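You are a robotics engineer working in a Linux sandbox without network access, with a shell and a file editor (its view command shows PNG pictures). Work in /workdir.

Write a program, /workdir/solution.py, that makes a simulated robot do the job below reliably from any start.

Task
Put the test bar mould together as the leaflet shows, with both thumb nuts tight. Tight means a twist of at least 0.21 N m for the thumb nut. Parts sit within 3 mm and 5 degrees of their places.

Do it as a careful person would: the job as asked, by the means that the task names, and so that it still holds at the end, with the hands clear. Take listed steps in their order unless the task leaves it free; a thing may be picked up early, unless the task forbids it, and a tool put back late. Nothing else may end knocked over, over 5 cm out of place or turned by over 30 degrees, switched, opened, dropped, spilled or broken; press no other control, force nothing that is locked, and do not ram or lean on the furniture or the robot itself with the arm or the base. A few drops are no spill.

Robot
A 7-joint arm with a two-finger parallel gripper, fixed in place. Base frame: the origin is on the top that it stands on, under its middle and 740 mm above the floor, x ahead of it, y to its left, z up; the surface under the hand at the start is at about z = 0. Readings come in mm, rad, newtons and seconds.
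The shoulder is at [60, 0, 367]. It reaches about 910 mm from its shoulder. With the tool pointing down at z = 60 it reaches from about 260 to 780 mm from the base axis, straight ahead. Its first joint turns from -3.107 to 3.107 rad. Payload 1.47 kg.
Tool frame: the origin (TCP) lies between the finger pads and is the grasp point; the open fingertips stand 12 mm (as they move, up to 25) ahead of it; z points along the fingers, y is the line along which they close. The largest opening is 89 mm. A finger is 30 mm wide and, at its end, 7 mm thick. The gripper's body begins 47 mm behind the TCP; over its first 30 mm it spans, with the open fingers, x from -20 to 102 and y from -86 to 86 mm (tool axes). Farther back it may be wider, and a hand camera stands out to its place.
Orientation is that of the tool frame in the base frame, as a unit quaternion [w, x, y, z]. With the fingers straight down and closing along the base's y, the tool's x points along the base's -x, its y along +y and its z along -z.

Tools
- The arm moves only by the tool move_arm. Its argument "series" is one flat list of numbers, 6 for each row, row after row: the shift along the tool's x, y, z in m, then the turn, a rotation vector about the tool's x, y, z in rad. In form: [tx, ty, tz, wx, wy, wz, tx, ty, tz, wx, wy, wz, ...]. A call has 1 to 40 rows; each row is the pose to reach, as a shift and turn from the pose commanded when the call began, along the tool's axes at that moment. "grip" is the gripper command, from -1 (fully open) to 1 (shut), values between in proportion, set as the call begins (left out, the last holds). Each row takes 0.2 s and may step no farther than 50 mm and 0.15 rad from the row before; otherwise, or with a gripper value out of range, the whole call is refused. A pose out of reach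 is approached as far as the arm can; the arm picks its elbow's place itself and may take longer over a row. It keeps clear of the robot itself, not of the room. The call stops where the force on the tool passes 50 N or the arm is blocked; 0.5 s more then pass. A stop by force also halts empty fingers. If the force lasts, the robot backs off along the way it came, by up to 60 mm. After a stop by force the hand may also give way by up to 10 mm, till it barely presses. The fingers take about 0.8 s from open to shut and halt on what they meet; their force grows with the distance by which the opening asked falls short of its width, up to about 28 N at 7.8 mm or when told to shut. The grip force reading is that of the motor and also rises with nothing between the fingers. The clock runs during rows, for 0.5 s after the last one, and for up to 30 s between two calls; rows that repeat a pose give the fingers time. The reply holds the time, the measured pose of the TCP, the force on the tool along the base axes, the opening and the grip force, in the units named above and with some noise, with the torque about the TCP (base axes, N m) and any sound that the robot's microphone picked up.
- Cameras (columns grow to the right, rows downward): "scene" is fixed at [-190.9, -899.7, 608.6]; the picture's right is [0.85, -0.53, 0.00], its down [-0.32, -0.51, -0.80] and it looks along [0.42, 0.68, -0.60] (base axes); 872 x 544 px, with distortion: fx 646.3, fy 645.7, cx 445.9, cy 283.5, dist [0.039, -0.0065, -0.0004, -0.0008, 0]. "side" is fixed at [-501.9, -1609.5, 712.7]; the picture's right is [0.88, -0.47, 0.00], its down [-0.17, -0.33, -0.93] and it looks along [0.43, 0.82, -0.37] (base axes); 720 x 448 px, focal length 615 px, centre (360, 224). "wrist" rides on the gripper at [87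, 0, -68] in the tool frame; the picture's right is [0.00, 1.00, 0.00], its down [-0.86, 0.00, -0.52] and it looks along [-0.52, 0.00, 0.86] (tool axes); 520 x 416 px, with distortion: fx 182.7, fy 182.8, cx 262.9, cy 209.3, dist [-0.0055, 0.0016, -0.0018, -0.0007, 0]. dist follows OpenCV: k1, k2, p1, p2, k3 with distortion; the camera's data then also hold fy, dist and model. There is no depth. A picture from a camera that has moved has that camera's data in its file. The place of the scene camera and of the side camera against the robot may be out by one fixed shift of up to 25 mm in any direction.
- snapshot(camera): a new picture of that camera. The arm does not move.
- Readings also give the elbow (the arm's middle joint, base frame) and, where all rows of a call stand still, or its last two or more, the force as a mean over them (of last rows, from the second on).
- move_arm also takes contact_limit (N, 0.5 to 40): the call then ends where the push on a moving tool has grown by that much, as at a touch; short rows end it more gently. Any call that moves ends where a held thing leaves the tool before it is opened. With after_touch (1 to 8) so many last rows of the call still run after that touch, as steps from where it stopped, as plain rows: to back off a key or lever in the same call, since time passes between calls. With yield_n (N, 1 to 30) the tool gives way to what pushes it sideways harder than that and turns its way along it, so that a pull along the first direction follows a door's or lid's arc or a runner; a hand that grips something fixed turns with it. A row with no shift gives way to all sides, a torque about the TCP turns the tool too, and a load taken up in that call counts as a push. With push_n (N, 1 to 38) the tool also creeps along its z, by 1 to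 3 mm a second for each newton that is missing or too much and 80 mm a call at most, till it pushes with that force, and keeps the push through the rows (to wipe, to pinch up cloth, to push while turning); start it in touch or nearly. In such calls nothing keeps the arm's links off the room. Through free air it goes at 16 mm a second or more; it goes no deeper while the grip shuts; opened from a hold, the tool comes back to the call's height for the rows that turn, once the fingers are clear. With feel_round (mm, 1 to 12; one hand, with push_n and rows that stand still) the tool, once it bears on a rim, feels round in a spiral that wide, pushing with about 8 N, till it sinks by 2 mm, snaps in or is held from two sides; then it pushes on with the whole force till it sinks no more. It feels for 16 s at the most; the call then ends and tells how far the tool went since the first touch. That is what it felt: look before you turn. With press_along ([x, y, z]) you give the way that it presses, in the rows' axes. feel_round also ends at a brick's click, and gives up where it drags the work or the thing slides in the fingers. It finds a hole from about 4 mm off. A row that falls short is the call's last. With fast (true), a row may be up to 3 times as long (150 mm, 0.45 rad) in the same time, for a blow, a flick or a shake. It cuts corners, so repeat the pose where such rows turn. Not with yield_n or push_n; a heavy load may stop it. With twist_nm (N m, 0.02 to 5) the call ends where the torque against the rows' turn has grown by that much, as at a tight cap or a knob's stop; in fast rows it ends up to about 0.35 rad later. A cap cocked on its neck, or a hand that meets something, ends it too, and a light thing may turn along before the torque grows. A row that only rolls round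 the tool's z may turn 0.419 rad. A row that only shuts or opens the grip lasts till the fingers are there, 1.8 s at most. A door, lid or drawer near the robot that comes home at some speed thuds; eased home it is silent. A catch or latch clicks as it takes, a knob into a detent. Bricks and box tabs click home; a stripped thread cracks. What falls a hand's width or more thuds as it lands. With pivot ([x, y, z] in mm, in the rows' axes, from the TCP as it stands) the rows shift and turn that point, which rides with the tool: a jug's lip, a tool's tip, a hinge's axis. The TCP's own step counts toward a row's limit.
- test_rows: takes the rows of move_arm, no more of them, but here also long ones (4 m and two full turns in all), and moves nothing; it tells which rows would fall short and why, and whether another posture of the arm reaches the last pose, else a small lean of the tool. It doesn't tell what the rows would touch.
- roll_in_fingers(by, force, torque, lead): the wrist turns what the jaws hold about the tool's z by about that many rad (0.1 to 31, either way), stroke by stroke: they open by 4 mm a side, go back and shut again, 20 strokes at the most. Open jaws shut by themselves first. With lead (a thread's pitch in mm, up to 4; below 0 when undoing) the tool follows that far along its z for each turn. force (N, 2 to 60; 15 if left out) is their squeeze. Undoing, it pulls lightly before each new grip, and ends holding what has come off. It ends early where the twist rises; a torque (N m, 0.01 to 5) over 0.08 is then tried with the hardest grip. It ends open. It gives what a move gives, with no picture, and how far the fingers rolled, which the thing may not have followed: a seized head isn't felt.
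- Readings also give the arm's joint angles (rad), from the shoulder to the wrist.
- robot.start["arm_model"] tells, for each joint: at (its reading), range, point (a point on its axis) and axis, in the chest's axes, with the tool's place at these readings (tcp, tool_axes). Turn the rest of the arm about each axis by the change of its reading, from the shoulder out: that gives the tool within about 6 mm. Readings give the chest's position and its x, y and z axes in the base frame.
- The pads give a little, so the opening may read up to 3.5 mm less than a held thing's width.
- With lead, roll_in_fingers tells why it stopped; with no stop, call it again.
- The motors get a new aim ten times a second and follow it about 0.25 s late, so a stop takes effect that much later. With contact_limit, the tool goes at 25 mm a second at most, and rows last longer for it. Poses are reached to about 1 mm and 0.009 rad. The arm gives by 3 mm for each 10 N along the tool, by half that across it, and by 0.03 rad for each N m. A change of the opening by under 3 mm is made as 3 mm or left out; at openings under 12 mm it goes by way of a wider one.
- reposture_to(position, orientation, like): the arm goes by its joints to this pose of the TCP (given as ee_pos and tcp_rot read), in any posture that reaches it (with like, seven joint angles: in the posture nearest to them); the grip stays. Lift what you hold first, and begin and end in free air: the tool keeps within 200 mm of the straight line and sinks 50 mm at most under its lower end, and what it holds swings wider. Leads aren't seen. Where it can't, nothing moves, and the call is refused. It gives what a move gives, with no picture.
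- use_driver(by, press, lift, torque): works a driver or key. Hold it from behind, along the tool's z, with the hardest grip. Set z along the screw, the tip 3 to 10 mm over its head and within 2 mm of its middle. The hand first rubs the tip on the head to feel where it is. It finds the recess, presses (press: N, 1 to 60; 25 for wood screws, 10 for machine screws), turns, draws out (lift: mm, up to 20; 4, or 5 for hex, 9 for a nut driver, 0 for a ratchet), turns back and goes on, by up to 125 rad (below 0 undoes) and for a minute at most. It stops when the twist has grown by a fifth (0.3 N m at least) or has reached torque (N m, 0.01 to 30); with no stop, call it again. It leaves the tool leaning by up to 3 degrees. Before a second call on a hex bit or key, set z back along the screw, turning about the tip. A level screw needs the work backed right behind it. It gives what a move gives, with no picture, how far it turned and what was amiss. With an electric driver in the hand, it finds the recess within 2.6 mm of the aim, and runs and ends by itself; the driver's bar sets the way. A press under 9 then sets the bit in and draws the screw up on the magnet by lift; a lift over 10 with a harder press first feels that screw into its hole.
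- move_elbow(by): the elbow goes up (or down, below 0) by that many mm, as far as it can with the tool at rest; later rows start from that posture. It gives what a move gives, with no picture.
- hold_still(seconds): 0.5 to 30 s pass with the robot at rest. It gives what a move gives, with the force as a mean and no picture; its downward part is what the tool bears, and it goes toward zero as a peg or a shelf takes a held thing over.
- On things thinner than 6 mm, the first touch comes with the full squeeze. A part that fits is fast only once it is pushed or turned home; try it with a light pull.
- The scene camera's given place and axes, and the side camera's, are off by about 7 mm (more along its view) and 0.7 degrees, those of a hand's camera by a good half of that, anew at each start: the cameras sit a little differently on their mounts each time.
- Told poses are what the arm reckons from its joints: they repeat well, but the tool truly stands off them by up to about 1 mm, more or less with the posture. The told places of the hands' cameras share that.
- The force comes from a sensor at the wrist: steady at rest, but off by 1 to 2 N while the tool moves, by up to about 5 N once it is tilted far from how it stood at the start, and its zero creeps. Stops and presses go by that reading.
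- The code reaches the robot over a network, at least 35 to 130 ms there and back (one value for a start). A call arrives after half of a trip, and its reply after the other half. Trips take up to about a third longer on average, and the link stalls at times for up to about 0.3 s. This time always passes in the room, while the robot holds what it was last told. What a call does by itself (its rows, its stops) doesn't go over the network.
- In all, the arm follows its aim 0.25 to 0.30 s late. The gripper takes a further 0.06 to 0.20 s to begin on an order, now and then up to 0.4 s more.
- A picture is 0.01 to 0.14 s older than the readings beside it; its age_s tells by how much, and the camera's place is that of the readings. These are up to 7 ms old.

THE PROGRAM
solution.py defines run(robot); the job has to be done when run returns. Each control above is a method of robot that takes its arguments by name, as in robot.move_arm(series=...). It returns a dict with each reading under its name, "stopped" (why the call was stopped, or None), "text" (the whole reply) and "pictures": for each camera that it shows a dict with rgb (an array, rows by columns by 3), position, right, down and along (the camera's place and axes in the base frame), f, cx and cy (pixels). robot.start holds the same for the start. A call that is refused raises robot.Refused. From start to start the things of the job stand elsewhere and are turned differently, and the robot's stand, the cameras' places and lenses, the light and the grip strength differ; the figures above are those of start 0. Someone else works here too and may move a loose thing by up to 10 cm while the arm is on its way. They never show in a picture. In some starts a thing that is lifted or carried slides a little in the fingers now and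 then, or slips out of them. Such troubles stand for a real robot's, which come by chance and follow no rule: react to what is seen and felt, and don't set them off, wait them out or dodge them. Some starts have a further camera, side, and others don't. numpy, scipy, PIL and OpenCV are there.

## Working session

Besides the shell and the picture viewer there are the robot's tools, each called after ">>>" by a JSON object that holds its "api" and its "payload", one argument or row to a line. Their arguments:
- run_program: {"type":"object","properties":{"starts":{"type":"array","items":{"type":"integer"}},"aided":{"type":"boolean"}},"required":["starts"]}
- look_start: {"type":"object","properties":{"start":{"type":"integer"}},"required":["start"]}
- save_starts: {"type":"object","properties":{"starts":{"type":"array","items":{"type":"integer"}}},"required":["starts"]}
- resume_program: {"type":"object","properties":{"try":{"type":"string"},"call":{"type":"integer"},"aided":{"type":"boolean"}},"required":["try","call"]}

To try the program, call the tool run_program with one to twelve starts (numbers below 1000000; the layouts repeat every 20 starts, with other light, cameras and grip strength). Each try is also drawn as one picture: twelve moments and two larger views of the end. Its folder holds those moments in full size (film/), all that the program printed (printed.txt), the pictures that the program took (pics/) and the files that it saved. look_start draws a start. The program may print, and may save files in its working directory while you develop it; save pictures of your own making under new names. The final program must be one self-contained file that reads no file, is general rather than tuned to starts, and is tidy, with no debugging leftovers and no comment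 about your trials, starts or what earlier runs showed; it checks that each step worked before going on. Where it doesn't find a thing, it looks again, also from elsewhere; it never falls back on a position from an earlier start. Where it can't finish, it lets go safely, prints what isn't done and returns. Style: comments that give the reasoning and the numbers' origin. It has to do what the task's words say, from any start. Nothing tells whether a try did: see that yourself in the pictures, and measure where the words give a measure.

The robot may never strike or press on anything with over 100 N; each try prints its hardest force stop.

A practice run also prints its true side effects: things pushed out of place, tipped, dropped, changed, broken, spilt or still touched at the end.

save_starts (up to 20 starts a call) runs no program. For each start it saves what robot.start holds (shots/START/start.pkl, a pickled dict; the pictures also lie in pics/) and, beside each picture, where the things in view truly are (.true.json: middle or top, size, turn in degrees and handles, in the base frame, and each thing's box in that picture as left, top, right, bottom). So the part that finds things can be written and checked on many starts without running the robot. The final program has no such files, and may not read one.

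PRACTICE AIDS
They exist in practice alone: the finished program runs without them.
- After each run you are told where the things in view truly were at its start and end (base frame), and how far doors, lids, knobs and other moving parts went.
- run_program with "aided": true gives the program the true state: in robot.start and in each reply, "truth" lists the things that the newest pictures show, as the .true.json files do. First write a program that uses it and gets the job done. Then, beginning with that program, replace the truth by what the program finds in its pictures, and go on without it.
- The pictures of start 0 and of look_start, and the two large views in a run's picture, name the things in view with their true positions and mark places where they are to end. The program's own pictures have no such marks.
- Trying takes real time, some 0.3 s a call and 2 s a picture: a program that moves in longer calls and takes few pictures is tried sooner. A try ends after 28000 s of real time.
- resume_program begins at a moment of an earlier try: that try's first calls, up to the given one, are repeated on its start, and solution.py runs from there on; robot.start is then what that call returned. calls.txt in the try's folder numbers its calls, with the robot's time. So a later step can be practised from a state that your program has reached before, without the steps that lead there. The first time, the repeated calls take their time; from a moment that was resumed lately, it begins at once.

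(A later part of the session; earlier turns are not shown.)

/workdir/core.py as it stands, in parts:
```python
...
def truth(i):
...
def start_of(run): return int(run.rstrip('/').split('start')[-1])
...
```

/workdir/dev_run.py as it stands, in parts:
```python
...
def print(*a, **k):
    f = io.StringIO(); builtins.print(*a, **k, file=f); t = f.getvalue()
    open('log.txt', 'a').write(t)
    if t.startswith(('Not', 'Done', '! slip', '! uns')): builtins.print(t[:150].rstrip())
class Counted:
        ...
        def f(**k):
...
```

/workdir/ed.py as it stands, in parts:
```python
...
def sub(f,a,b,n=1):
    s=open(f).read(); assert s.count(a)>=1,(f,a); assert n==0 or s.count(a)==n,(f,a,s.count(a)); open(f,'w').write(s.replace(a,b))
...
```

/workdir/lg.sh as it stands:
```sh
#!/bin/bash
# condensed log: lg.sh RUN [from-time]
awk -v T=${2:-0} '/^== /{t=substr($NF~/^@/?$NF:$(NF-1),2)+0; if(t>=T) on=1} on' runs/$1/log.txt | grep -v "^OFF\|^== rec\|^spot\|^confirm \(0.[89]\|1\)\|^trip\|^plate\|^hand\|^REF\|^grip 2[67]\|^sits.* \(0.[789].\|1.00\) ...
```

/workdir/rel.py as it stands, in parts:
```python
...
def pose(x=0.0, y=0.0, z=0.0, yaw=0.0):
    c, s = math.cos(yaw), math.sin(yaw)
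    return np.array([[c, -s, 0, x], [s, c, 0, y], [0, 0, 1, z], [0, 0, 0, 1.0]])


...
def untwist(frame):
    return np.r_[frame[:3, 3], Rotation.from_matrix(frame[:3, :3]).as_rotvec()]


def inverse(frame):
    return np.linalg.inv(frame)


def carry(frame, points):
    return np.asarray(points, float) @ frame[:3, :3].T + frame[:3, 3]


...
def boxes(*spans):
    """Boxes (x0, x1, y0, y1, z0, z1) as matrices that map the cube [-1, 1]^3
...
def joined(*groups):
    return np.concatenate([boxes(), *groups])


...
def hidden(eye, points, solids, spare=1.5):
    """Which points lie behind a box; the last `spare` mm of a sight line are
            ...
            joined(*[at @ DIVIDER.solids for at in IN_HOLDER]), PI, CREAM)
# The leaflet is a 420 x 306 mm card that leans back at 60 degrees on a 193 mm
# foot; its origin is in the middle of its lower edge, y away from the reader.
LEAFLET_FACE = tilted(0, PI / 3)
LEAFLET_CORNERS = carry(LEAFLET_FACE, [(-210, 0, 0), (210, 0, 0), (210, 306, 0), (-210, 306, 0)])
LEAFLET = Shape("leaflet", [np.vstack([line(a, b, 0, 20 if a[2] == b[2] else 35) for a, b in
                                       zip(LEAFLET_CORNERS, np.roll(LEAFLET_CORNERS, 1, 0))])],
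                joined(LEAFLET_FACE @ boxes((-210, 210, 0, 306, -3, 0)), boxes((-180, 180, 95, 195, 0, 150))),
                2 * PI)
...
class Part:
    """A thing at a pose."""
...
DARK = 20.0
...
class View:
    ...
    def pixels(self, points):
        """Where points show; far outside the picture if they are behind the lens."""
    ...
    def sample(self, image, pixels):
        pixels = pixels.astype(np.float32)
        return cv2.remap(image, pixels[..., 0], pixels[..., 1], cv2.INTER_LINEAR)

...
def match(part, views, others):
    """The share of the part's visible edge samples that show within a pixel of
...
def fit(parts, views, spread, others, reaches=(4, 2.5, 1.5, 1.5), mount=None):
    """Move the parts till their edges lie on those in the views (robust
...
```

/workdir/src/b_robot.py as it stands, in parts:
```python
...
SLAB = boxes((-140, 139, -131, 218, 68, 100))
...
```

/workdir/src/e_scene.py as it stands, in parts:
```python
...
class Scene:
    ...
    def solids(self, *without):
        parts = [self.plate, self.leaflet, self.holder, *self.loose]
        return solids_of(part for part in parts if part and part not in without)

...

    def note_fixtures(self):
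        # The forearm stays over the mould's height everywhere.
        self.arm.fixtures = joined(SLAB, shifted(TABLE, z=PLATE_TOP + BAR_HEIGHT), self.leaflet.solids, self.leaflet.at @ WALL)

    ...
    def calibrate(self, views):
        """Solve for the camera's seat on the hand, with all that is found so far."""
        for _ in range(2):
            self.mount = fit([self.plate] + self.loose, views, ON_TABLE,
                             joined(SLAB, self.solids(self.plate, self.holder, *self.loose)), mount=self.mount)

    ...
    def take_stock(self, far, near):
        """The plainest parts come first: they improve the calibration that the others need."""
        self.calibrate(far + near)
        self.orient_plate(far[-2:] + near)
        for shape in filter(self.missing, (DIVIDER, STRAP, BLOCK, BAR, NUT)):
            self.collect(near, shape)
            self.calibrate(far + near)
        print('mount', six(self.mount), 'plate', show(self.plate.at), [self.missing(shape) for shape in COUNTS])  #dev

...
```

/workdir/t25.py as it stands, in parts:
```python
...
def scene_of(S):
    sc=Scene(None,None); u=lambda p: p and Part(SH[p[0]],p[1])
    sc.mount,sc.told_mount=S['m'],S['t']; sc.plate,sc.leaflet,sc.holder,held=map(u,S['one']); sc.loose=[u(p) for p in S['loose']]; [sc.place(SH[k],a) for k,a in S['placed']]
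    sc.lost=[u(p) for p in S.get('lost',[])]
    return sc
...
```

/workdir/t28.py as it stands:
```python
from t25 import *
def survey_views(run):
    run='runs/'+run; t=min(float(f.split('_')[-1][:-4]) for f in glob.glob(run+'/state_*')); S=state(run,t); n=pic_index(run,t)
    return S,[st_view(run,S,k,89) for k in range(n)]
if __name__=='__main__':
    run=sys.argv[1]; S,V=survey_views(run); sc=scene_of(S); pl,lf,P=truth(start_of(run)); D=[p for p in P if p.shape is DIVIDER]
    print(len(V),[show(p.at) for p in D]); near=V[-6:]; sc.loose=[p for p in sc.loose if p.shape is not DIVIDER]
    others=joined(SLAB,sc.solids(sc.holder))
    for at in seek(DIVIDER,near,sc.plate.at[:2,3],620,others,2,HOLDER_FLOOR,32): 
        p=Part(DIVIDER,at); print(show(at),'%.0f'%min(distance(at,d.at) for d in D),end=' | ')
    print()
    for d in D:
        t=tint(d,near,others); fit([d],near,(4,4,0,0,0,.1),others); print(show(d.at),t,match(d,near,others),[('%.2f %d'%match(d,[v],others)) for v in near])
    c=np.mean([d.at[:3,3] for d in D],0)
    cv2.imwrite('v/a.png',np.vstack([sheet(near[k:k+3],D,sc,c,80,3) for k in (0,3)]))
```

View /workdir/v/a.png

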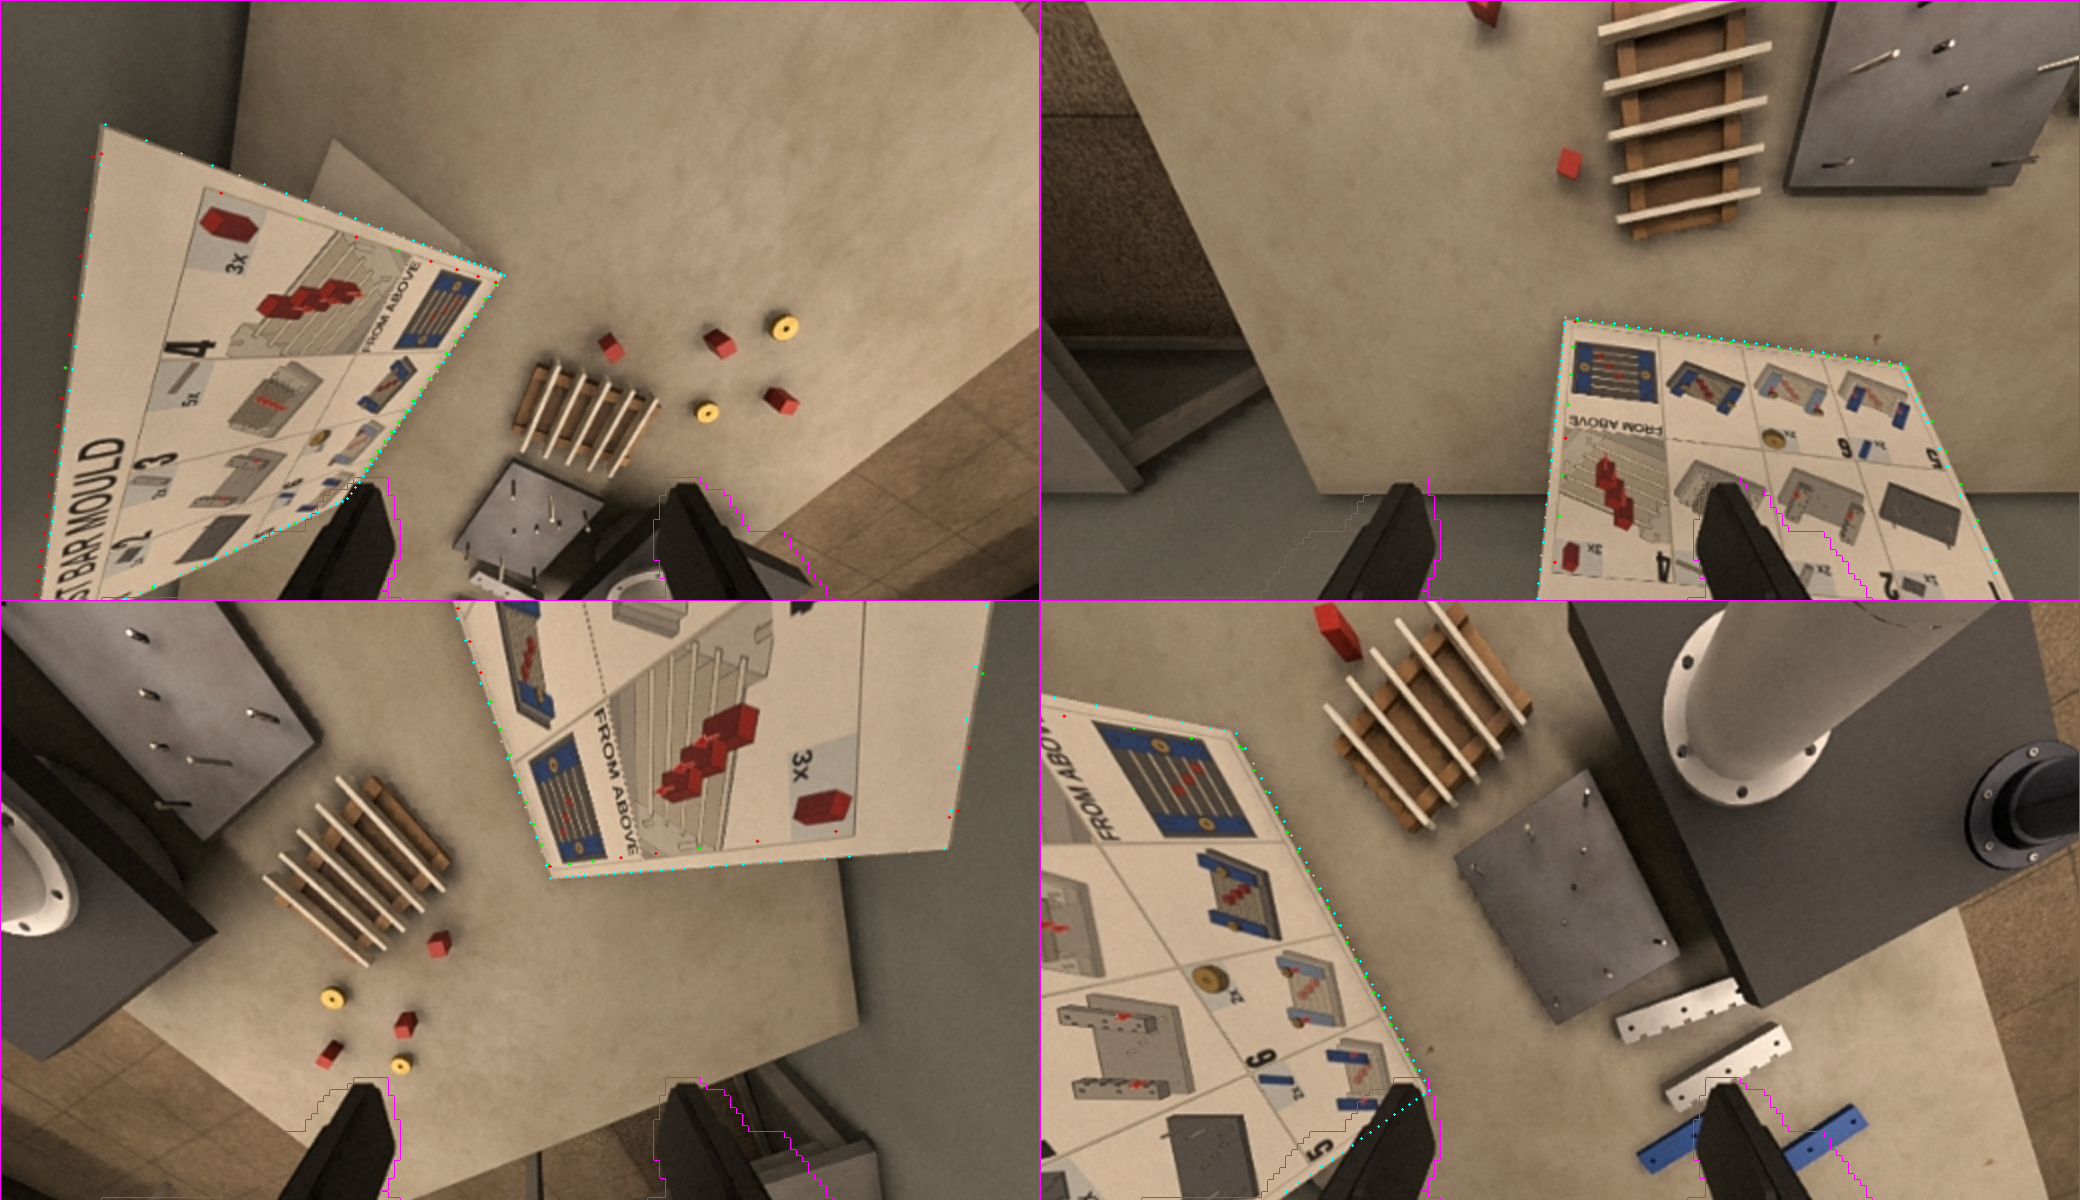

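```bash
cd /workdir && cat > t59.py <<'E'
from t28 import *
acc=[];W=[]
for run in ['048_start51','048_start56','049_start70','049_start77','049_start62','049_start61']:
    S,V=survey_views(run); L=truth(start_of(run))[1]
    g=np.stack(np.meshgrid(np.arange(-230,230,.5),np.arange(320,-15,-.5),0),-1)[:,:,0]; P=carry(L.at@LEAFLET_FACE,g)
    for v in V:
        px=v.pixels(P); w=(v.sample(v.clear,px)>0)*1.0; d=np.linalg.norm(P-v.eye[:3,3],axis=-1); n=(L.at@LEAFLET_FACE)[:3,2]
        w*=np.maximum(0,((v.eye[:3,3]-P)@n)/d)**3/d**4
        acc.append(v.sample(v.rgb,px)*w[...,None]); W.append(w)
im=sum(acc)/(sum(W)[...,None]+1e-20); cv2.imwrite('v/a.png',im[:,:,::-1]*1.2)
l=im.mean(2); x=np.arange(-230,230,.5); prof=np.median(l[130:620],0)
print([(a,round(b)) for a,b in zip(x[30:80:2].tolist(),prof[30:80:2])]); print([(a,round(b)) for a,b in zip(x[-80:-30:2].tolist(),prof[-80:-30:2])])
y=np.arange(320,-15,-.5); prof=np.median(l[:,80:-80],1); print([(a,round(b)) for a,b in zip(y[-70:-16:2].tolist(),prof[-70:-16:2])]);print([(a,round(b)) for a,b in zip(y[16:44:2].tolist(),prof[16:44:2])])
E
python3 t59.py
```

```text
[(-215.0, 98), (-214.0, 99), (-213.0, 99), (-212.0, 103), (-211.0, 114), (-210.0, 134), (-209.0, 151), (-208.0, 162), (-207.0, 168), (-206.0, 168), (-205.0, 168), (-204.0, 168), (-203.0, 167), (-202.0, 162), (-201.0, 158), (-200.0, 157), (-199.0, 160), (-198.0, 164), (-197.0, 166), (-196.0, 166), (-195.0, 165), (-194.0, 165), (-193.0, 165), (-192.0, 164), (-191.0, 164)]
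[(190.0, 138), (191.0, 139), (192.0, 138), (193.0, 136), (194.0, 137), (195.0, 139), (196.0, 140), (197.0, 139), (198.0, 141), (199.0, 153), (200.0, 158), (201.0, 158), (202.0, 159), (203.0, 165), (204.0, 170), (205.0, 171), (206.0, 172), (207.0, 172), (208.0, 171), (209.0, 164), (210.0, 148), (211.0, 127), (212.0, 108), (213.0, 97), (214.0, 92)]
[(20.0, 162), (19.0, 161), (18.0, 160), (17.0, 160), (16.0, 159), (15.0, 157), (14.0, 154), (13.0, 146), (12.0, 142), (11.0, 146), (10.0, 149), (9.0, 150), (8.0, 150), (7.0, 147), (6.0, 137), (5.0, 121), (4.0, 106), (3.0, 98), (2.0, 94), (1.0, 94), (0.0, 95), (-1.0, 96), (-2.0, 98), (-3.0, 100), (-4.0, 102), (-5.0, 103), (-6.0, 104)]
[(312.0, 74), (311.0, 73), (310.0, 73), (309.0, 74), (308.0, 78), (307.0, 94), (306.0, 116), (305.0, 141), (304.0, 158), (303.0, 168), (302.0, 169), (301.0, 168), (300.0, 167), (299.0, 165)][ WARN:0@12.505] global loadsave.cpp:1063 imwrite_ Unsupported depth image for selected encoder is fallbacked to CV_8U.
```

View /workdir/v/a.png

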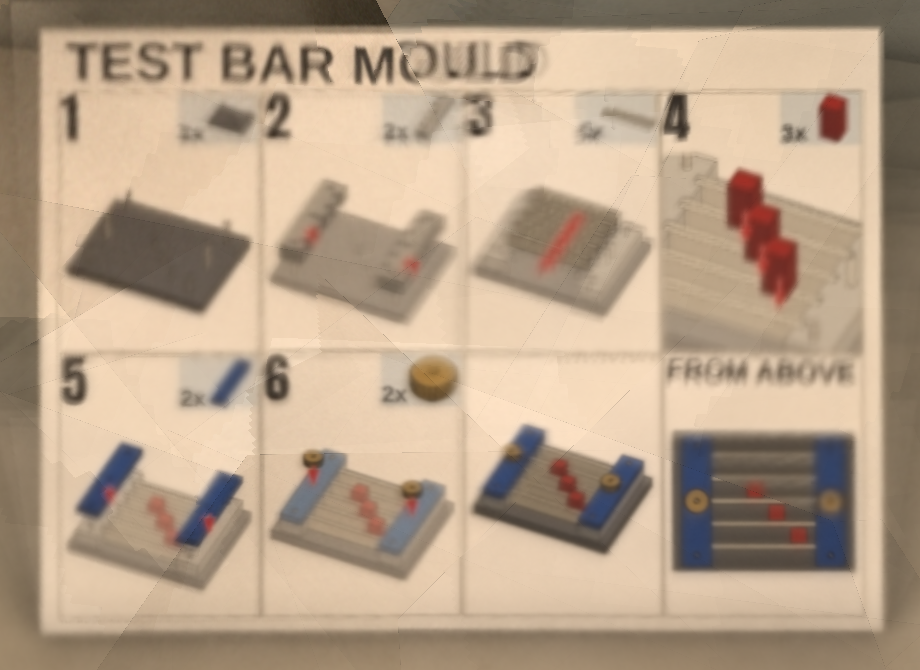

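```bash
cd /workdir && cat ed.py | head -30; python3 - <<'E'
from ed import *
sub(E,'''    def note_fixtures(self):''','''    def centre_leaflet(self, views):
        """A frame that is printed 10 mm inside the card's sides may have been taken for
        them. The true sides are where it is lighter inside than outside."""
        others = joined(SLAB, self.solids(self.leaflet))
        inner, outer = (carry(LEAFLET_FACE, [(side * (210 + way * off), y, 0) for side in (1, -1)
                                             for off in (2, 5, 8) for y in range(20, 300, 20)]) for way in (-1, 1))

        def contrast(at):
            total = 0
            for view in views:
                pixels = view.pixels(carry(at, [inner, outer]))
                seen = view.sample(view.clear, pixels).all(0) & ~hidden(view.eye[:3, 3], carry(at, outer), others)
                light = np.log(view.sample(view.image, pixels)[..., 0] + DARK)
                total += np.clip(light[0] - light[1], -0.15, 0.15)[seen].sum()
            return total

        for _ in range(2):
            self.leaflet.at = max((self.leaflet.at @ pose(x) for x in range(-15, 16)), key=contrast)
            fit([self.leaflet], views, (0.5, 3, 0, 0, 0, 0.02), others)
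        self.note_fixtures()

    def note_fixtures(self):''')
E
cat > t57.py <<'E'
from t28 import *
import io,contextlib
ims=[]
for run in sorted(glob.glob('runs/0[234][0-9]*')):
    fs=sorted(glob.glob(run+'/state_*.pkl'),key=lambda f:float(f.split('_')[-1][:-4]))
    L=truth(start_of(run))[1]
    if not fs or not L and run[5:8]<'048' or float(fs[0].split('_')[-1][:-4])>130: continue
    try: S,V=survey_views(run[5:]); sc=scene_of(S)
    except Exception as e: print(run,e); continue
    if len(V)<6: continue
    others=joined(SLAB,sc.solids(sc.leaflet)); at=sc.leaflet.at; k=bool(L); L=L or Part(LEAFLET,at)
    e0=untwist(inverse(L.at)@at); m0=match(sc.leaflet,V,others); t0=time.time()
    sc.centre_leaflet(V)
    e1=untwist(inverse(L.at)@sc.leaflet.at)
    print(run,k,len(V),e0[[0,1,5]].round(3),'%.2f %d'%m0,'->',e1[[0,1,5]].round(3),'%.2f %d'%match(sc.leaflet,V,others),'%.1fs'%(time.time()-t0))
E
python3 t57.py
```

```text
A,B,C,D,E,F,G=['/workdir/src/'+n for n in ('a_geom.py','b_robot.py','c_parts.py','d_see.py','e_scene.py','f_plan.py','g_job.py')]
def sub(f,a,b,n=1):
    s=open(f).read(); assert s.count(a)>=1,(f,a); assert n==0 or s.count(a)==n,(f,a,s.count(a)); open(f,'w').write(s.replace(a,b))
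def between(f,a,b,new):
    s=open(f).read(); assert s.count(a)==1,(a,s.count(a)); i=s.index(a); j=s.index(b,i+1) if b else len(s); open(f,'w').write(s[:i]+new+s[j:])Traceback (most recent call last):
  File "/workdir/t57.py", line 13, in <module>
    sc.centre_leaflet(V)
    ~~~~~~~~~~~~~~~~~^^^
  File "/workdir/src/e_scene.py", line 176, in centre_leaflet
    self.note_fixtures()
    ~~~~~~~~~~~~~~~~~~^^
  File "/workdir/src/e_scene.py", line 180, in note_fixtures
    self.arm.fixtures = joined(SLAB, shifted(TABLE, z=PLATE_TOP + BAR_HEIGHT), self.leaflet.solids, self.leaflet.at @ WALL)
    ^^^^^^^^^^^^^^^^^
AttributeError: 'NoneType' object has no attribute 'fixtures' and no __dict__ for setting new attributes
```

```bash
cd /workdir && sed -i 's/sc.centre_leaflet(V)/sc.note_fixtures=lambda:0; sc.centre_leaflet(V)/' t57.py && python3 t57.py
```

```text
runs/023_start17 True 11 [0.54  0.833 0.01 ] 0.54 237 -> [0.991 0.812 0.014] 0.57 237 0.2s
runs/023_start7 True 11 [-0.699  1.083  0.007] 0.69 226 -> [-0.102  1.017  0.004] 0.69 225 0.2s
runs/025_start14 True 15 [-1.339 -0.686 -0.007] 0.57 339 -> [-0.894 -0.301 -0.001] 0.64 340 0.3s
runs/025_start4 True 11 [-4.37   3.011  0.003] 0.52 261 -> [ 0.246  2.378 -0.004] 0.50 262 0.2s
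runs/025_start7 True 11 [-0.83   1.029  0.007] 0.68 227 -> [0.272 0.986 0.005] 0.70 227 0.2s
runs/027_start14 True 11 [-0.714 -0.042 -0.001] 0.61 238 -> [-0.47   1.122  0.002] 0.64 236 0.2s
runs/027_start4 True 11 [-4.956  3.465  0.004] 0.58 237 -> [ 0.327  2.614 -0.007] 0.56 236 0.2s
runs/027_start7 True 11 [-3.289  0.845  0.008] 0.49 248 -> [-0.172  1.871 -0.002] 0.63 245 0.2s
runs/028_start1 True 11 [ 0.756  1.768 -0.006] 0.44 263 -> [ 1.513  1.547 -0.011] 0.51 263 0.2s
runs/028_start10 True 11 [-1.048  0.522  0.01 ] 0.51 243 -> [0.342 1.125 0.014] 0.57 242 0.2s
runs/028_start11 True 11 [3.746 2.748 0.006] 0.67 188 -> [ 1.043  1.486 -0.003] 0.64 189 0.2s
runs/028_start14 True 11 [-0.964  0.308 -0.004] 0.62 245 -> [-0.562  1.018  0.   ] 0.64 244 0.2s
runs/028_start17 True 11 [0.212 0.905 0.009] 0.56 259 -> [0.492 1.017 0.014] 0.58 261 0.2s
runs/028_start2 True 11 [-6.39   1.367 -0.001] 0.57 206 -> [-2.588  0.181  0.009] 0.62 205 0.2s
runs/031_start1 True 11 [ 0.244  1.623 -0.007] 0.54 250 -> [ 1.212  1.309 -0.01 ] 0.59 252 0.2s
runs/031_start10 True 11 [-1.052  0.596  0.01 ] 0.50 256 -> [-0.152  3.226  0.001] 0.59 253 0.2s
runs/031_start14 True 11 [-1.017  0.351 -0.004] 0.65 239 -> [-0.491  0.723  0.001] 0.63 240 0.2s
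runs/031_start17 True 11 [0.381 0.972 0.009] 0.58 257 -> [0.51  0.861 0.014] 0.61 259 0.2s
runs/031_start2 True 11 [-6.205  1.267 -0.001] 0.48 221 -> [-1.166 -0.586  0.001] 0.49 227 0.2s
runs/032_start16 True 11 [1.659 2.847 0.012] 0.44 194 -> [2.713 0.    0.007] 0.64 196 0.2s
runs/034_start36 True 11 [-0.587  3.213  0.009] 0.58 183 -> [2.838 1.653 0.005] 0.66 185 0.2s
runs/038_start39 True 11 [1.624 2.146 0.009] 0.59 221 -> [1.779 2.557 0.   ] 0.65 221 0.2s
runs/048_start40 False 11 [ 0. -0.  0.] 0.64 146 -> [2.837 0.96  0.   ] 0.80 145 0.2s
runs/048_start43 False 11 [ 0.  0. -0.] 0.76 198 -> [-1.828 -0.485 -0.005] 0.81 197 0.2s
runs/048_start45 False 11 [-0.  0. -0.] 0.69 194 -> [-0.252  0.999 -0.008] 0.73 195 0.2s
runs/048_start48 False 11 [0. 0. 0.] 0.38 208 -> [-0.103 -3.478 -0.007] 0.53 212 0.2s
runs/048_start49 False 11 [ 0. -0. -0.] 0.42 159 -> [5.475 0.211 0.005] 0.50 157 0.2s
runs/048_start51 True 11 [0.634 0.153 0.002] 0.65 217 -> [-0.943 -0.202 -0.002] 0.66 217 0.2s
runs/048_start52 False 11 [-0.  0. -0.] 0.75 190 -> [ 1.594 -0.379  0.009] 0.78 188 0.2s
runs/048_start53 False 11 [ 0. -0. -0.] 0.53 259 -> [ 0.953 -0.771  0.008] 0.59 262 0.2s
runs/048_start55 False 10 [0. 0. 0.] 0.78 219 -> [-1.161 -0.125  0.   ] 0.78 219 0.2s
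runs/048_start56 True 11 [-11.82    3.164  -0.003] 0.57 209 -> [-0.379  2.279 -0.005] 0.58 212 0.2s
runs/048_start58 False 11 [0. 0. 0.] 0.59 130 -> [ 4.37  -0.864 -0.007] 0.73 133 0.2s
runs/048_start59 True 11 [-3.399  1.738  0.022] 0.44 210 -> [0.962 4.129 0.006] 0.65 209 0.2s
runs/049_start61 True 11 [-2.491  1.836  0.003] 0.56 221 -> [1.071 0.881 0.003] 0.48 220 0.2s
runs/049_start62 True 11 [ 1.085  2.674 -0.007] 0.60 163 -> [ 0.758  1.119 -0.001] 0.66 167 0.2s
runs/049_start64 True 10 [ 0.987  3.849 -0.001] 0.74 209 -> [-1.354  3.444  0.   ] 0.66 209 0.2s
runs/049_start66 False 10 [ 0.  0. -0.] 0.51 241 -> [-1.148 -1.035 -0.   ] 0.52 242 0.2s
runs/049_start67 True 17 [9.197 1.846 0.007] 0.50 337 -> [2.746 0.892 0.008] 0.48 336 0.3s
runs/049_start70 True 11 [-0.385 -0.008  0.   ] 0.59 306 -> [1.67  0.802 0.011] 0.61 305 0.2s
runs/049_start74 True 17 [ 6.518  0.538 -0.011] 0.44 420 -> [-1.748  0.13   0.004] 0.54 423 0.3s
runs/049_start77 True 11 [ 1.128  1.866 -0.001] 0.65 244 -> [ 1.982  1.482 -0.002] 0.67 244 0.2s
```

```bash
cd /workdir && python3 - <<'E'
from ed import *
sub(C,'''# The leaflet is a 420 x 306 mm card that leans back at 60 degrees on a 193 mm
# foot; its origin is in the middle of its lower edge, y away from the reader.''','''# The leaflet is a 420 x 302 mm card that leans back at 60 degrees on a 193 mm foot; its
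# origin is on the table under the middle of its lower edge, y away from the reader.''')
sub(C,"[(-210, 0, 0), (210, 0, 0), (210, 306, 0), (-210, 306, 0)]","[(-210, 4, 0), (210, 4, 0), (210, 306, 0), (-210, 306, 0)]")
sub(C,"boxes((-210, 210, 0, 306, -3, 0))","boxes((-212, 212, 0, 306, -3, 0))")
sub(E,'''            self.calibrate(far + near)
        print('mount\'''','''            self.calibrate(far + near)
        self.centre_leaflet(far + near)
        print('mount\'''')
E
python3 t57.py | grep True | cut -c1-100; grep -n "LEAFLET" src/*.py | cut -c1-140
```

```text
runs/023_start17 True 11 [0.54  0.833 0.01 ] 0.62 237 -> [ 0.784 -0.51   0.007] 0.80 236 0.2s
runs/023_start7 True 11 [-0.699  1.083  0.007] 0.67 222 -> [-0.269 -0.558  0.007] 0.89 223 0.2s
runs/025_start14 True 15 [-1.339 -0.686 -0.007] 0.76 336 -> [-1.026 -1.026 -0.002] 0.81 336 0.2s
runs/025_start4 True 11 [-4.37   3.011  0.003] 0.49 259 -> [0.352 0.768 0.005] 0.84 260 0.2s
runs/025_start7 True 11 [-0.83   1.029  0.007] 0.66 225 -> [-0.233 -0.595  0.007] 0.89 225 0.2s
runs/027_start14 True 11 [-0.714 -0.042 -0.001] 0.77 233 -> [-0.694 -0.978 -0.002] 0.87 233 0.2s
runs/027_start4 True 11 [-4.956  3.465  0.004] 0.39 236 -> [0.465 0.851 0.003] 0.88 235 0.2s
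runs/027_start7 True 11 [-3.289  0.845  0.008] 0.64 245 -> [-0.634 -0.25   0.004] 0.88 244 0.2s
runs/028_start1 True 11 [ 0.756  1.768 -0.006] 0.37 261 -> [ 1.632 -1.786  0.   ] 0.76 261 0.2s
runs/028_start10 True 11 [-1.048  0.522  0.01 ] 0.67 241 -> [ 0.043 -0.713  0.005] 0.86 242 0.2s
runs/028_start11 True 11 [3.746 2.748 0.006] 0.46 187 -> [ 1.386 -0.719  0.006] 0.90 189 0.2s
runs/028_start14 True 11 [-0.964  0.308 -0.004] 0.72 241 -> [-0.738 -1.107 -0.003] 0.86 244 0.2s
runs/028_start17 True 11 [0.212 0.905 0.009] 0.56 257 -> [ 0.518 -0.862  0.008] 0.90 258 0.2s
runs/028_start2 True 11 [-6.39   1.367 -0.001] 0.48 204 -> [-1.14  -1.02   0.001] 0.79 208 0.2s
runs/031_start1 True 11 [ 0.244  1.623 -0.007] 0.36 249 -> [ 1.549 -1.483 -0.   ] 0.84 252 0.2s
runs/031_start10 True 11 [-1.052  0.596  0.01 ] 0.69 253 -> [-0.909 -0.173  0.002] 0.89 254 0.2s
runs/031_start14 True 11 [-1.017  0.351 -0.004] 0.72 235 -> [-0.927 -0.966 -0.002] 0.88 237 0.2s
runs/031_start17 True 11 [0.381 0.972 0.009] 0.51 256 -> [ 0.618 -0.827  0.007] 0.91 255 0.2s
runs/031_start2 True 11 [-6.205  1.267 -0.001] 0.42 221 -> [-0.673 -0.787 -0.001] 0.76 220 0.2s
runs/032_start16 True 11 [1.659 2.847 0.012] 0.42 192 -> [ 1.521 -1.579 -0.   ] 0.84 196 0.2s
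runs/034_start36 True 11 [-0.587  3.213  0.009] 0.33 183 -> [ 1.67  -1.289  0.003] 0.76 183 0.2s
runs/038_start39 True 11 [1.624 2.146 0.009] 0.36 216 -> [ 0.611 -0.689  0.004] 0.92 222 0.2s
runs/048_start51 True 11 [0.634 0.153 0.002] 0.47 217 -> [ 0.205 -2.444  0.007] 0.98 221 0.2s
runs/048_start56 True 11 [-11.82    3.164  -0.003] 0.40 207 -> [-0.478  0.087  0.001] 0.86 210 0.2s
runs/048_start59 True 11 [-3.399  1.738  0.022] 0.44 207 -> [ 1.382 -0.384  0.005] 0.84 208 0.2s
runs/049_start61 True 11 [-2.491  1.836  0.003] 0.55 218 -> [ 0.067 -0.253  0.003] 0.80 220 0.2s
runs/049_start62 True 11 [ 1.085  2.674 -0.007] 0.38 162 -> [ 0.671 -1.199 -0.002] 0.88 165 0.2s
runs/049_start64 True 10 [ 0.987  3.849 -0.001] 0.43 209 -> [-0.023  0.124  0.004] 0.91 209 0.2s
runs/049_start67 True 17 [9.197 1.846 0.007] 0.48 338 -> [ 1.912 -0.02   0.01 ] 0.71 334 0.3s
runs/049_start70 True 11 [-0.385 -0.008  0.   ] 0.76 304 -> [ 1.209 -0.755  0.004] 0.77 303 0.2s
runs/049_start74 True 17 [ 6.518  0.538 -0.011] 0.61 419 -> [-1.677 -0.848 -0.001] 0.77 422 0.3s
runs/049_start77 True 11 [ 1.128  1.866 -0.001] 0.50 243 -> [ 2.258 -0.434  0.004] 0.90 242 0.2s
src/c_parts.py:151:LEAFLET_FACE = tilted(0, PI / 3)
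src/c_parts.py:152:LEAFLET_CORNERS = carry(LEAFLET_FACE, [(-210, 4, 0), (210, 4, 0), (210, 306, 0), (-210, 306, 0)])
src/c_parts.py:153:LEAFLET = Shape("leaflet", [np.vstack([line(a, b, 0, 20 if a[2] == b[2] else 35) for a, b in
src/c_parts.py:154:                                       zip(LEAFLET_CORNERS, np.roll(LEAFLET_CORNERS, 1, 0))])],
src/c_parts.py:155:                joined(LEAFLET_FACE @ boxes((-212, 212, 0, 306, -3, 0)), boxes((-180, 180, 95, 195, 0, 150))),
src/e_scene.py:124:            if merit > {ROW: 0.7, PLATE: 0.5, LEAFLET: 0.5}.get(shape, 0.6) and clearance(part.solids, solids_of(chosen))
src/e_scene.py:133:        if part.shape is LEAFLET:
src/e_scene.py:152:            for self.leaflet in self.spot(LEAFLET, views, self.plate.at[:2, 3], 360, cell=4):
src/e_scene.py:161:        inner, outer = (carry(LEAFLET_FACE, [(side * (210 + way * off), y, 0) for side in (1, -1)
```

```bash
cd /workdir && W=230 ./lg.sh 049_start61 0 | sed 's/AIM[^|]*|//' | head -40; grep -i -n "force" runs/049_start61/printed.txt | head
```

```text
== end bar @55.1 
plan 1.2 end bar (252.1,387.6,0.0|-6.1) [17.75 0 -30.38|0 -0.150 0] (77.0,0.0,18.0|90.0) 0
grip 34.1 [-0.1 -0.5  0.4] [-0.37 -0.55 1.57|-0.002 0.005 0.001]
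 hand [0.75 -0.20 0.78|-0 0.001 0.001] 0.86 120 plate [0.48 -0.53 -0.07|0.004 0.003 -0.002] 0.92 114
 down 49.0 feel 2.1 : it sank and bears again, or is h in short 2.1 [ 0.1  0.1 -2.1] [1.90 0.38 2.08|0 -0.002 0.001] True
== end bar @115.0 
plan 0.5 end bar (187.0,310.0,0.0|4.7) [0 0 -28.42|0 0 0] (-77.0,0.0,18.0|-90.0) 0
grip 34.1 [-1.6 -0.5  0.5] [-1.27 -0.14 1.41|0.001 0 0.002]
 hand [-0.47 -0.20 0.02|0 -0.002 -0.002] 0.88 119 plate [0.08 0.09 0.61|-0.005 -0.004 -0.007] 0.74 139
 down 47.6 ! slip? move_arm 144.2 [242. 227.  93.] [242. 227.  65.] 5.5 []
TA: the part has left the fingers
== setback @144.2 
! dropped end bar [241. 227.  38.]
! slip? reposture_to 149.3 [262. 221.  77.] [266. 223. 108.] 0.0 []
recognise end bar [241. 227.] 3 [('66', 'end bar', '0.86', '[254.98 223.19 18.01|0 0 3.061]')]
  true [([254, 224, 29], 86, 0)] found [255. 224.  29.]
plan 0.7 end bar (255.0,223.2,18.0|175.4) [0 0 -34.42|0 0 0] (-77.0,0.0,18.0|-90.0) 0
grip 34.1 [-2.3 -1.   6.1] [-0.47 0.32 1.92|0.001 -0 0.001]
 hand [-0.09 -0.17 -0.08|0 -0 -0.001] 0.89 127 plate [0.02 0.07 0.27|-0.002 -0.008 -0.002] 0.82 143
 down 48.8 feel 2.0 : it sank and bears again, or is h in short 2.0 [-0.3 -0.1 -2.6] [0.42 -0.06 2.01|-0.004 -0.002 0.004] True
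== inspect @211.7 
== divider @223.8 
plan 7.1 divider (359.3,-110.6,11.5|-101.5) [48.24 0 -38.00|0 -0.300 0] (0.0,-52.0,18.0|180.0) 0
grip 5.9 [-0.2 -0.4  0. ] [-0.48 0.28 2.15|-0.001 -0.006 0.001]
 hand [-0.04 -0.30 1.15|0 0.012 -0] 0.85 10 plate [-0.03 0.42 0.11|-0.005 -0.002 0.002] 0.72 242
 end -1 along 2.1 True level False in short 1.6 [0.2 0.3 1.9] [-1.76 -0.07 2.26|0.003 0.014 -0.005] True
== divider @277.8 
plan 1.9 divider (327.9,-104.1,11.5|-101.5) [8.82 0 -36.64|0 -0.150 0] (0.0,-26.0,18.0|180.0) 0
grip 5.9 [0.  0.  0.3] [-0.80 0.34 1.44|0 -0.001 -0.001]
 hand [-0.38 -0.29 -0.31|0 0.003 0.001] 1.00 28 plate [-0.18 0.40 0.04|-0.002 -0.003 0.002] 0.82 263
 end 1 along 1.8 True level False in short 0.1 [-0.2 -0.2  1.1] [0.83 0.12 0.12|-0.002 0.001 0] True
== divider @320.1 
plan 2.8 divider (296.5,-97.7,11.5|-101.5) [-7.05 0 -43.00|0 -0.300 0] (0.0,0.0,18.0|180.0) 0
grip 5.9 [-0.1  0.   0.5] [-0.48 -0.24 1.50|-0.001 -0.002 0.006]
 hand [-0.12 -0.24 -0.04|0 0.004 -0] 0.97 38 plate [-0.71 -0.04 0.44|-0.002 -0.001 0.003] 0.78 246
 end 1 along 0.8 True level False in short -0.1 [-0.6 -0.6  3.1] [-0.24 0.39 -0.13|0.001 0.005 -0.003] False
== divider @365.4 
plan 2.4 divider (265.0,-91.3,11.5|-101.5) [-3.76 0 -38.00|0 -0.300 0] (0.0,26.0,18.0|180.0) 0
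grip 5.9 [ 0.2 -0.2  0.5] [-0.32 -0.02 0.68|-0 0.003 0.002]
 hand [-0.18 -0.31 -0.13|0 0.007 -0.001] 1.00 34 plate [-0.90 0.39 0.56|-0 0.003 0.002] 0.74 250
```

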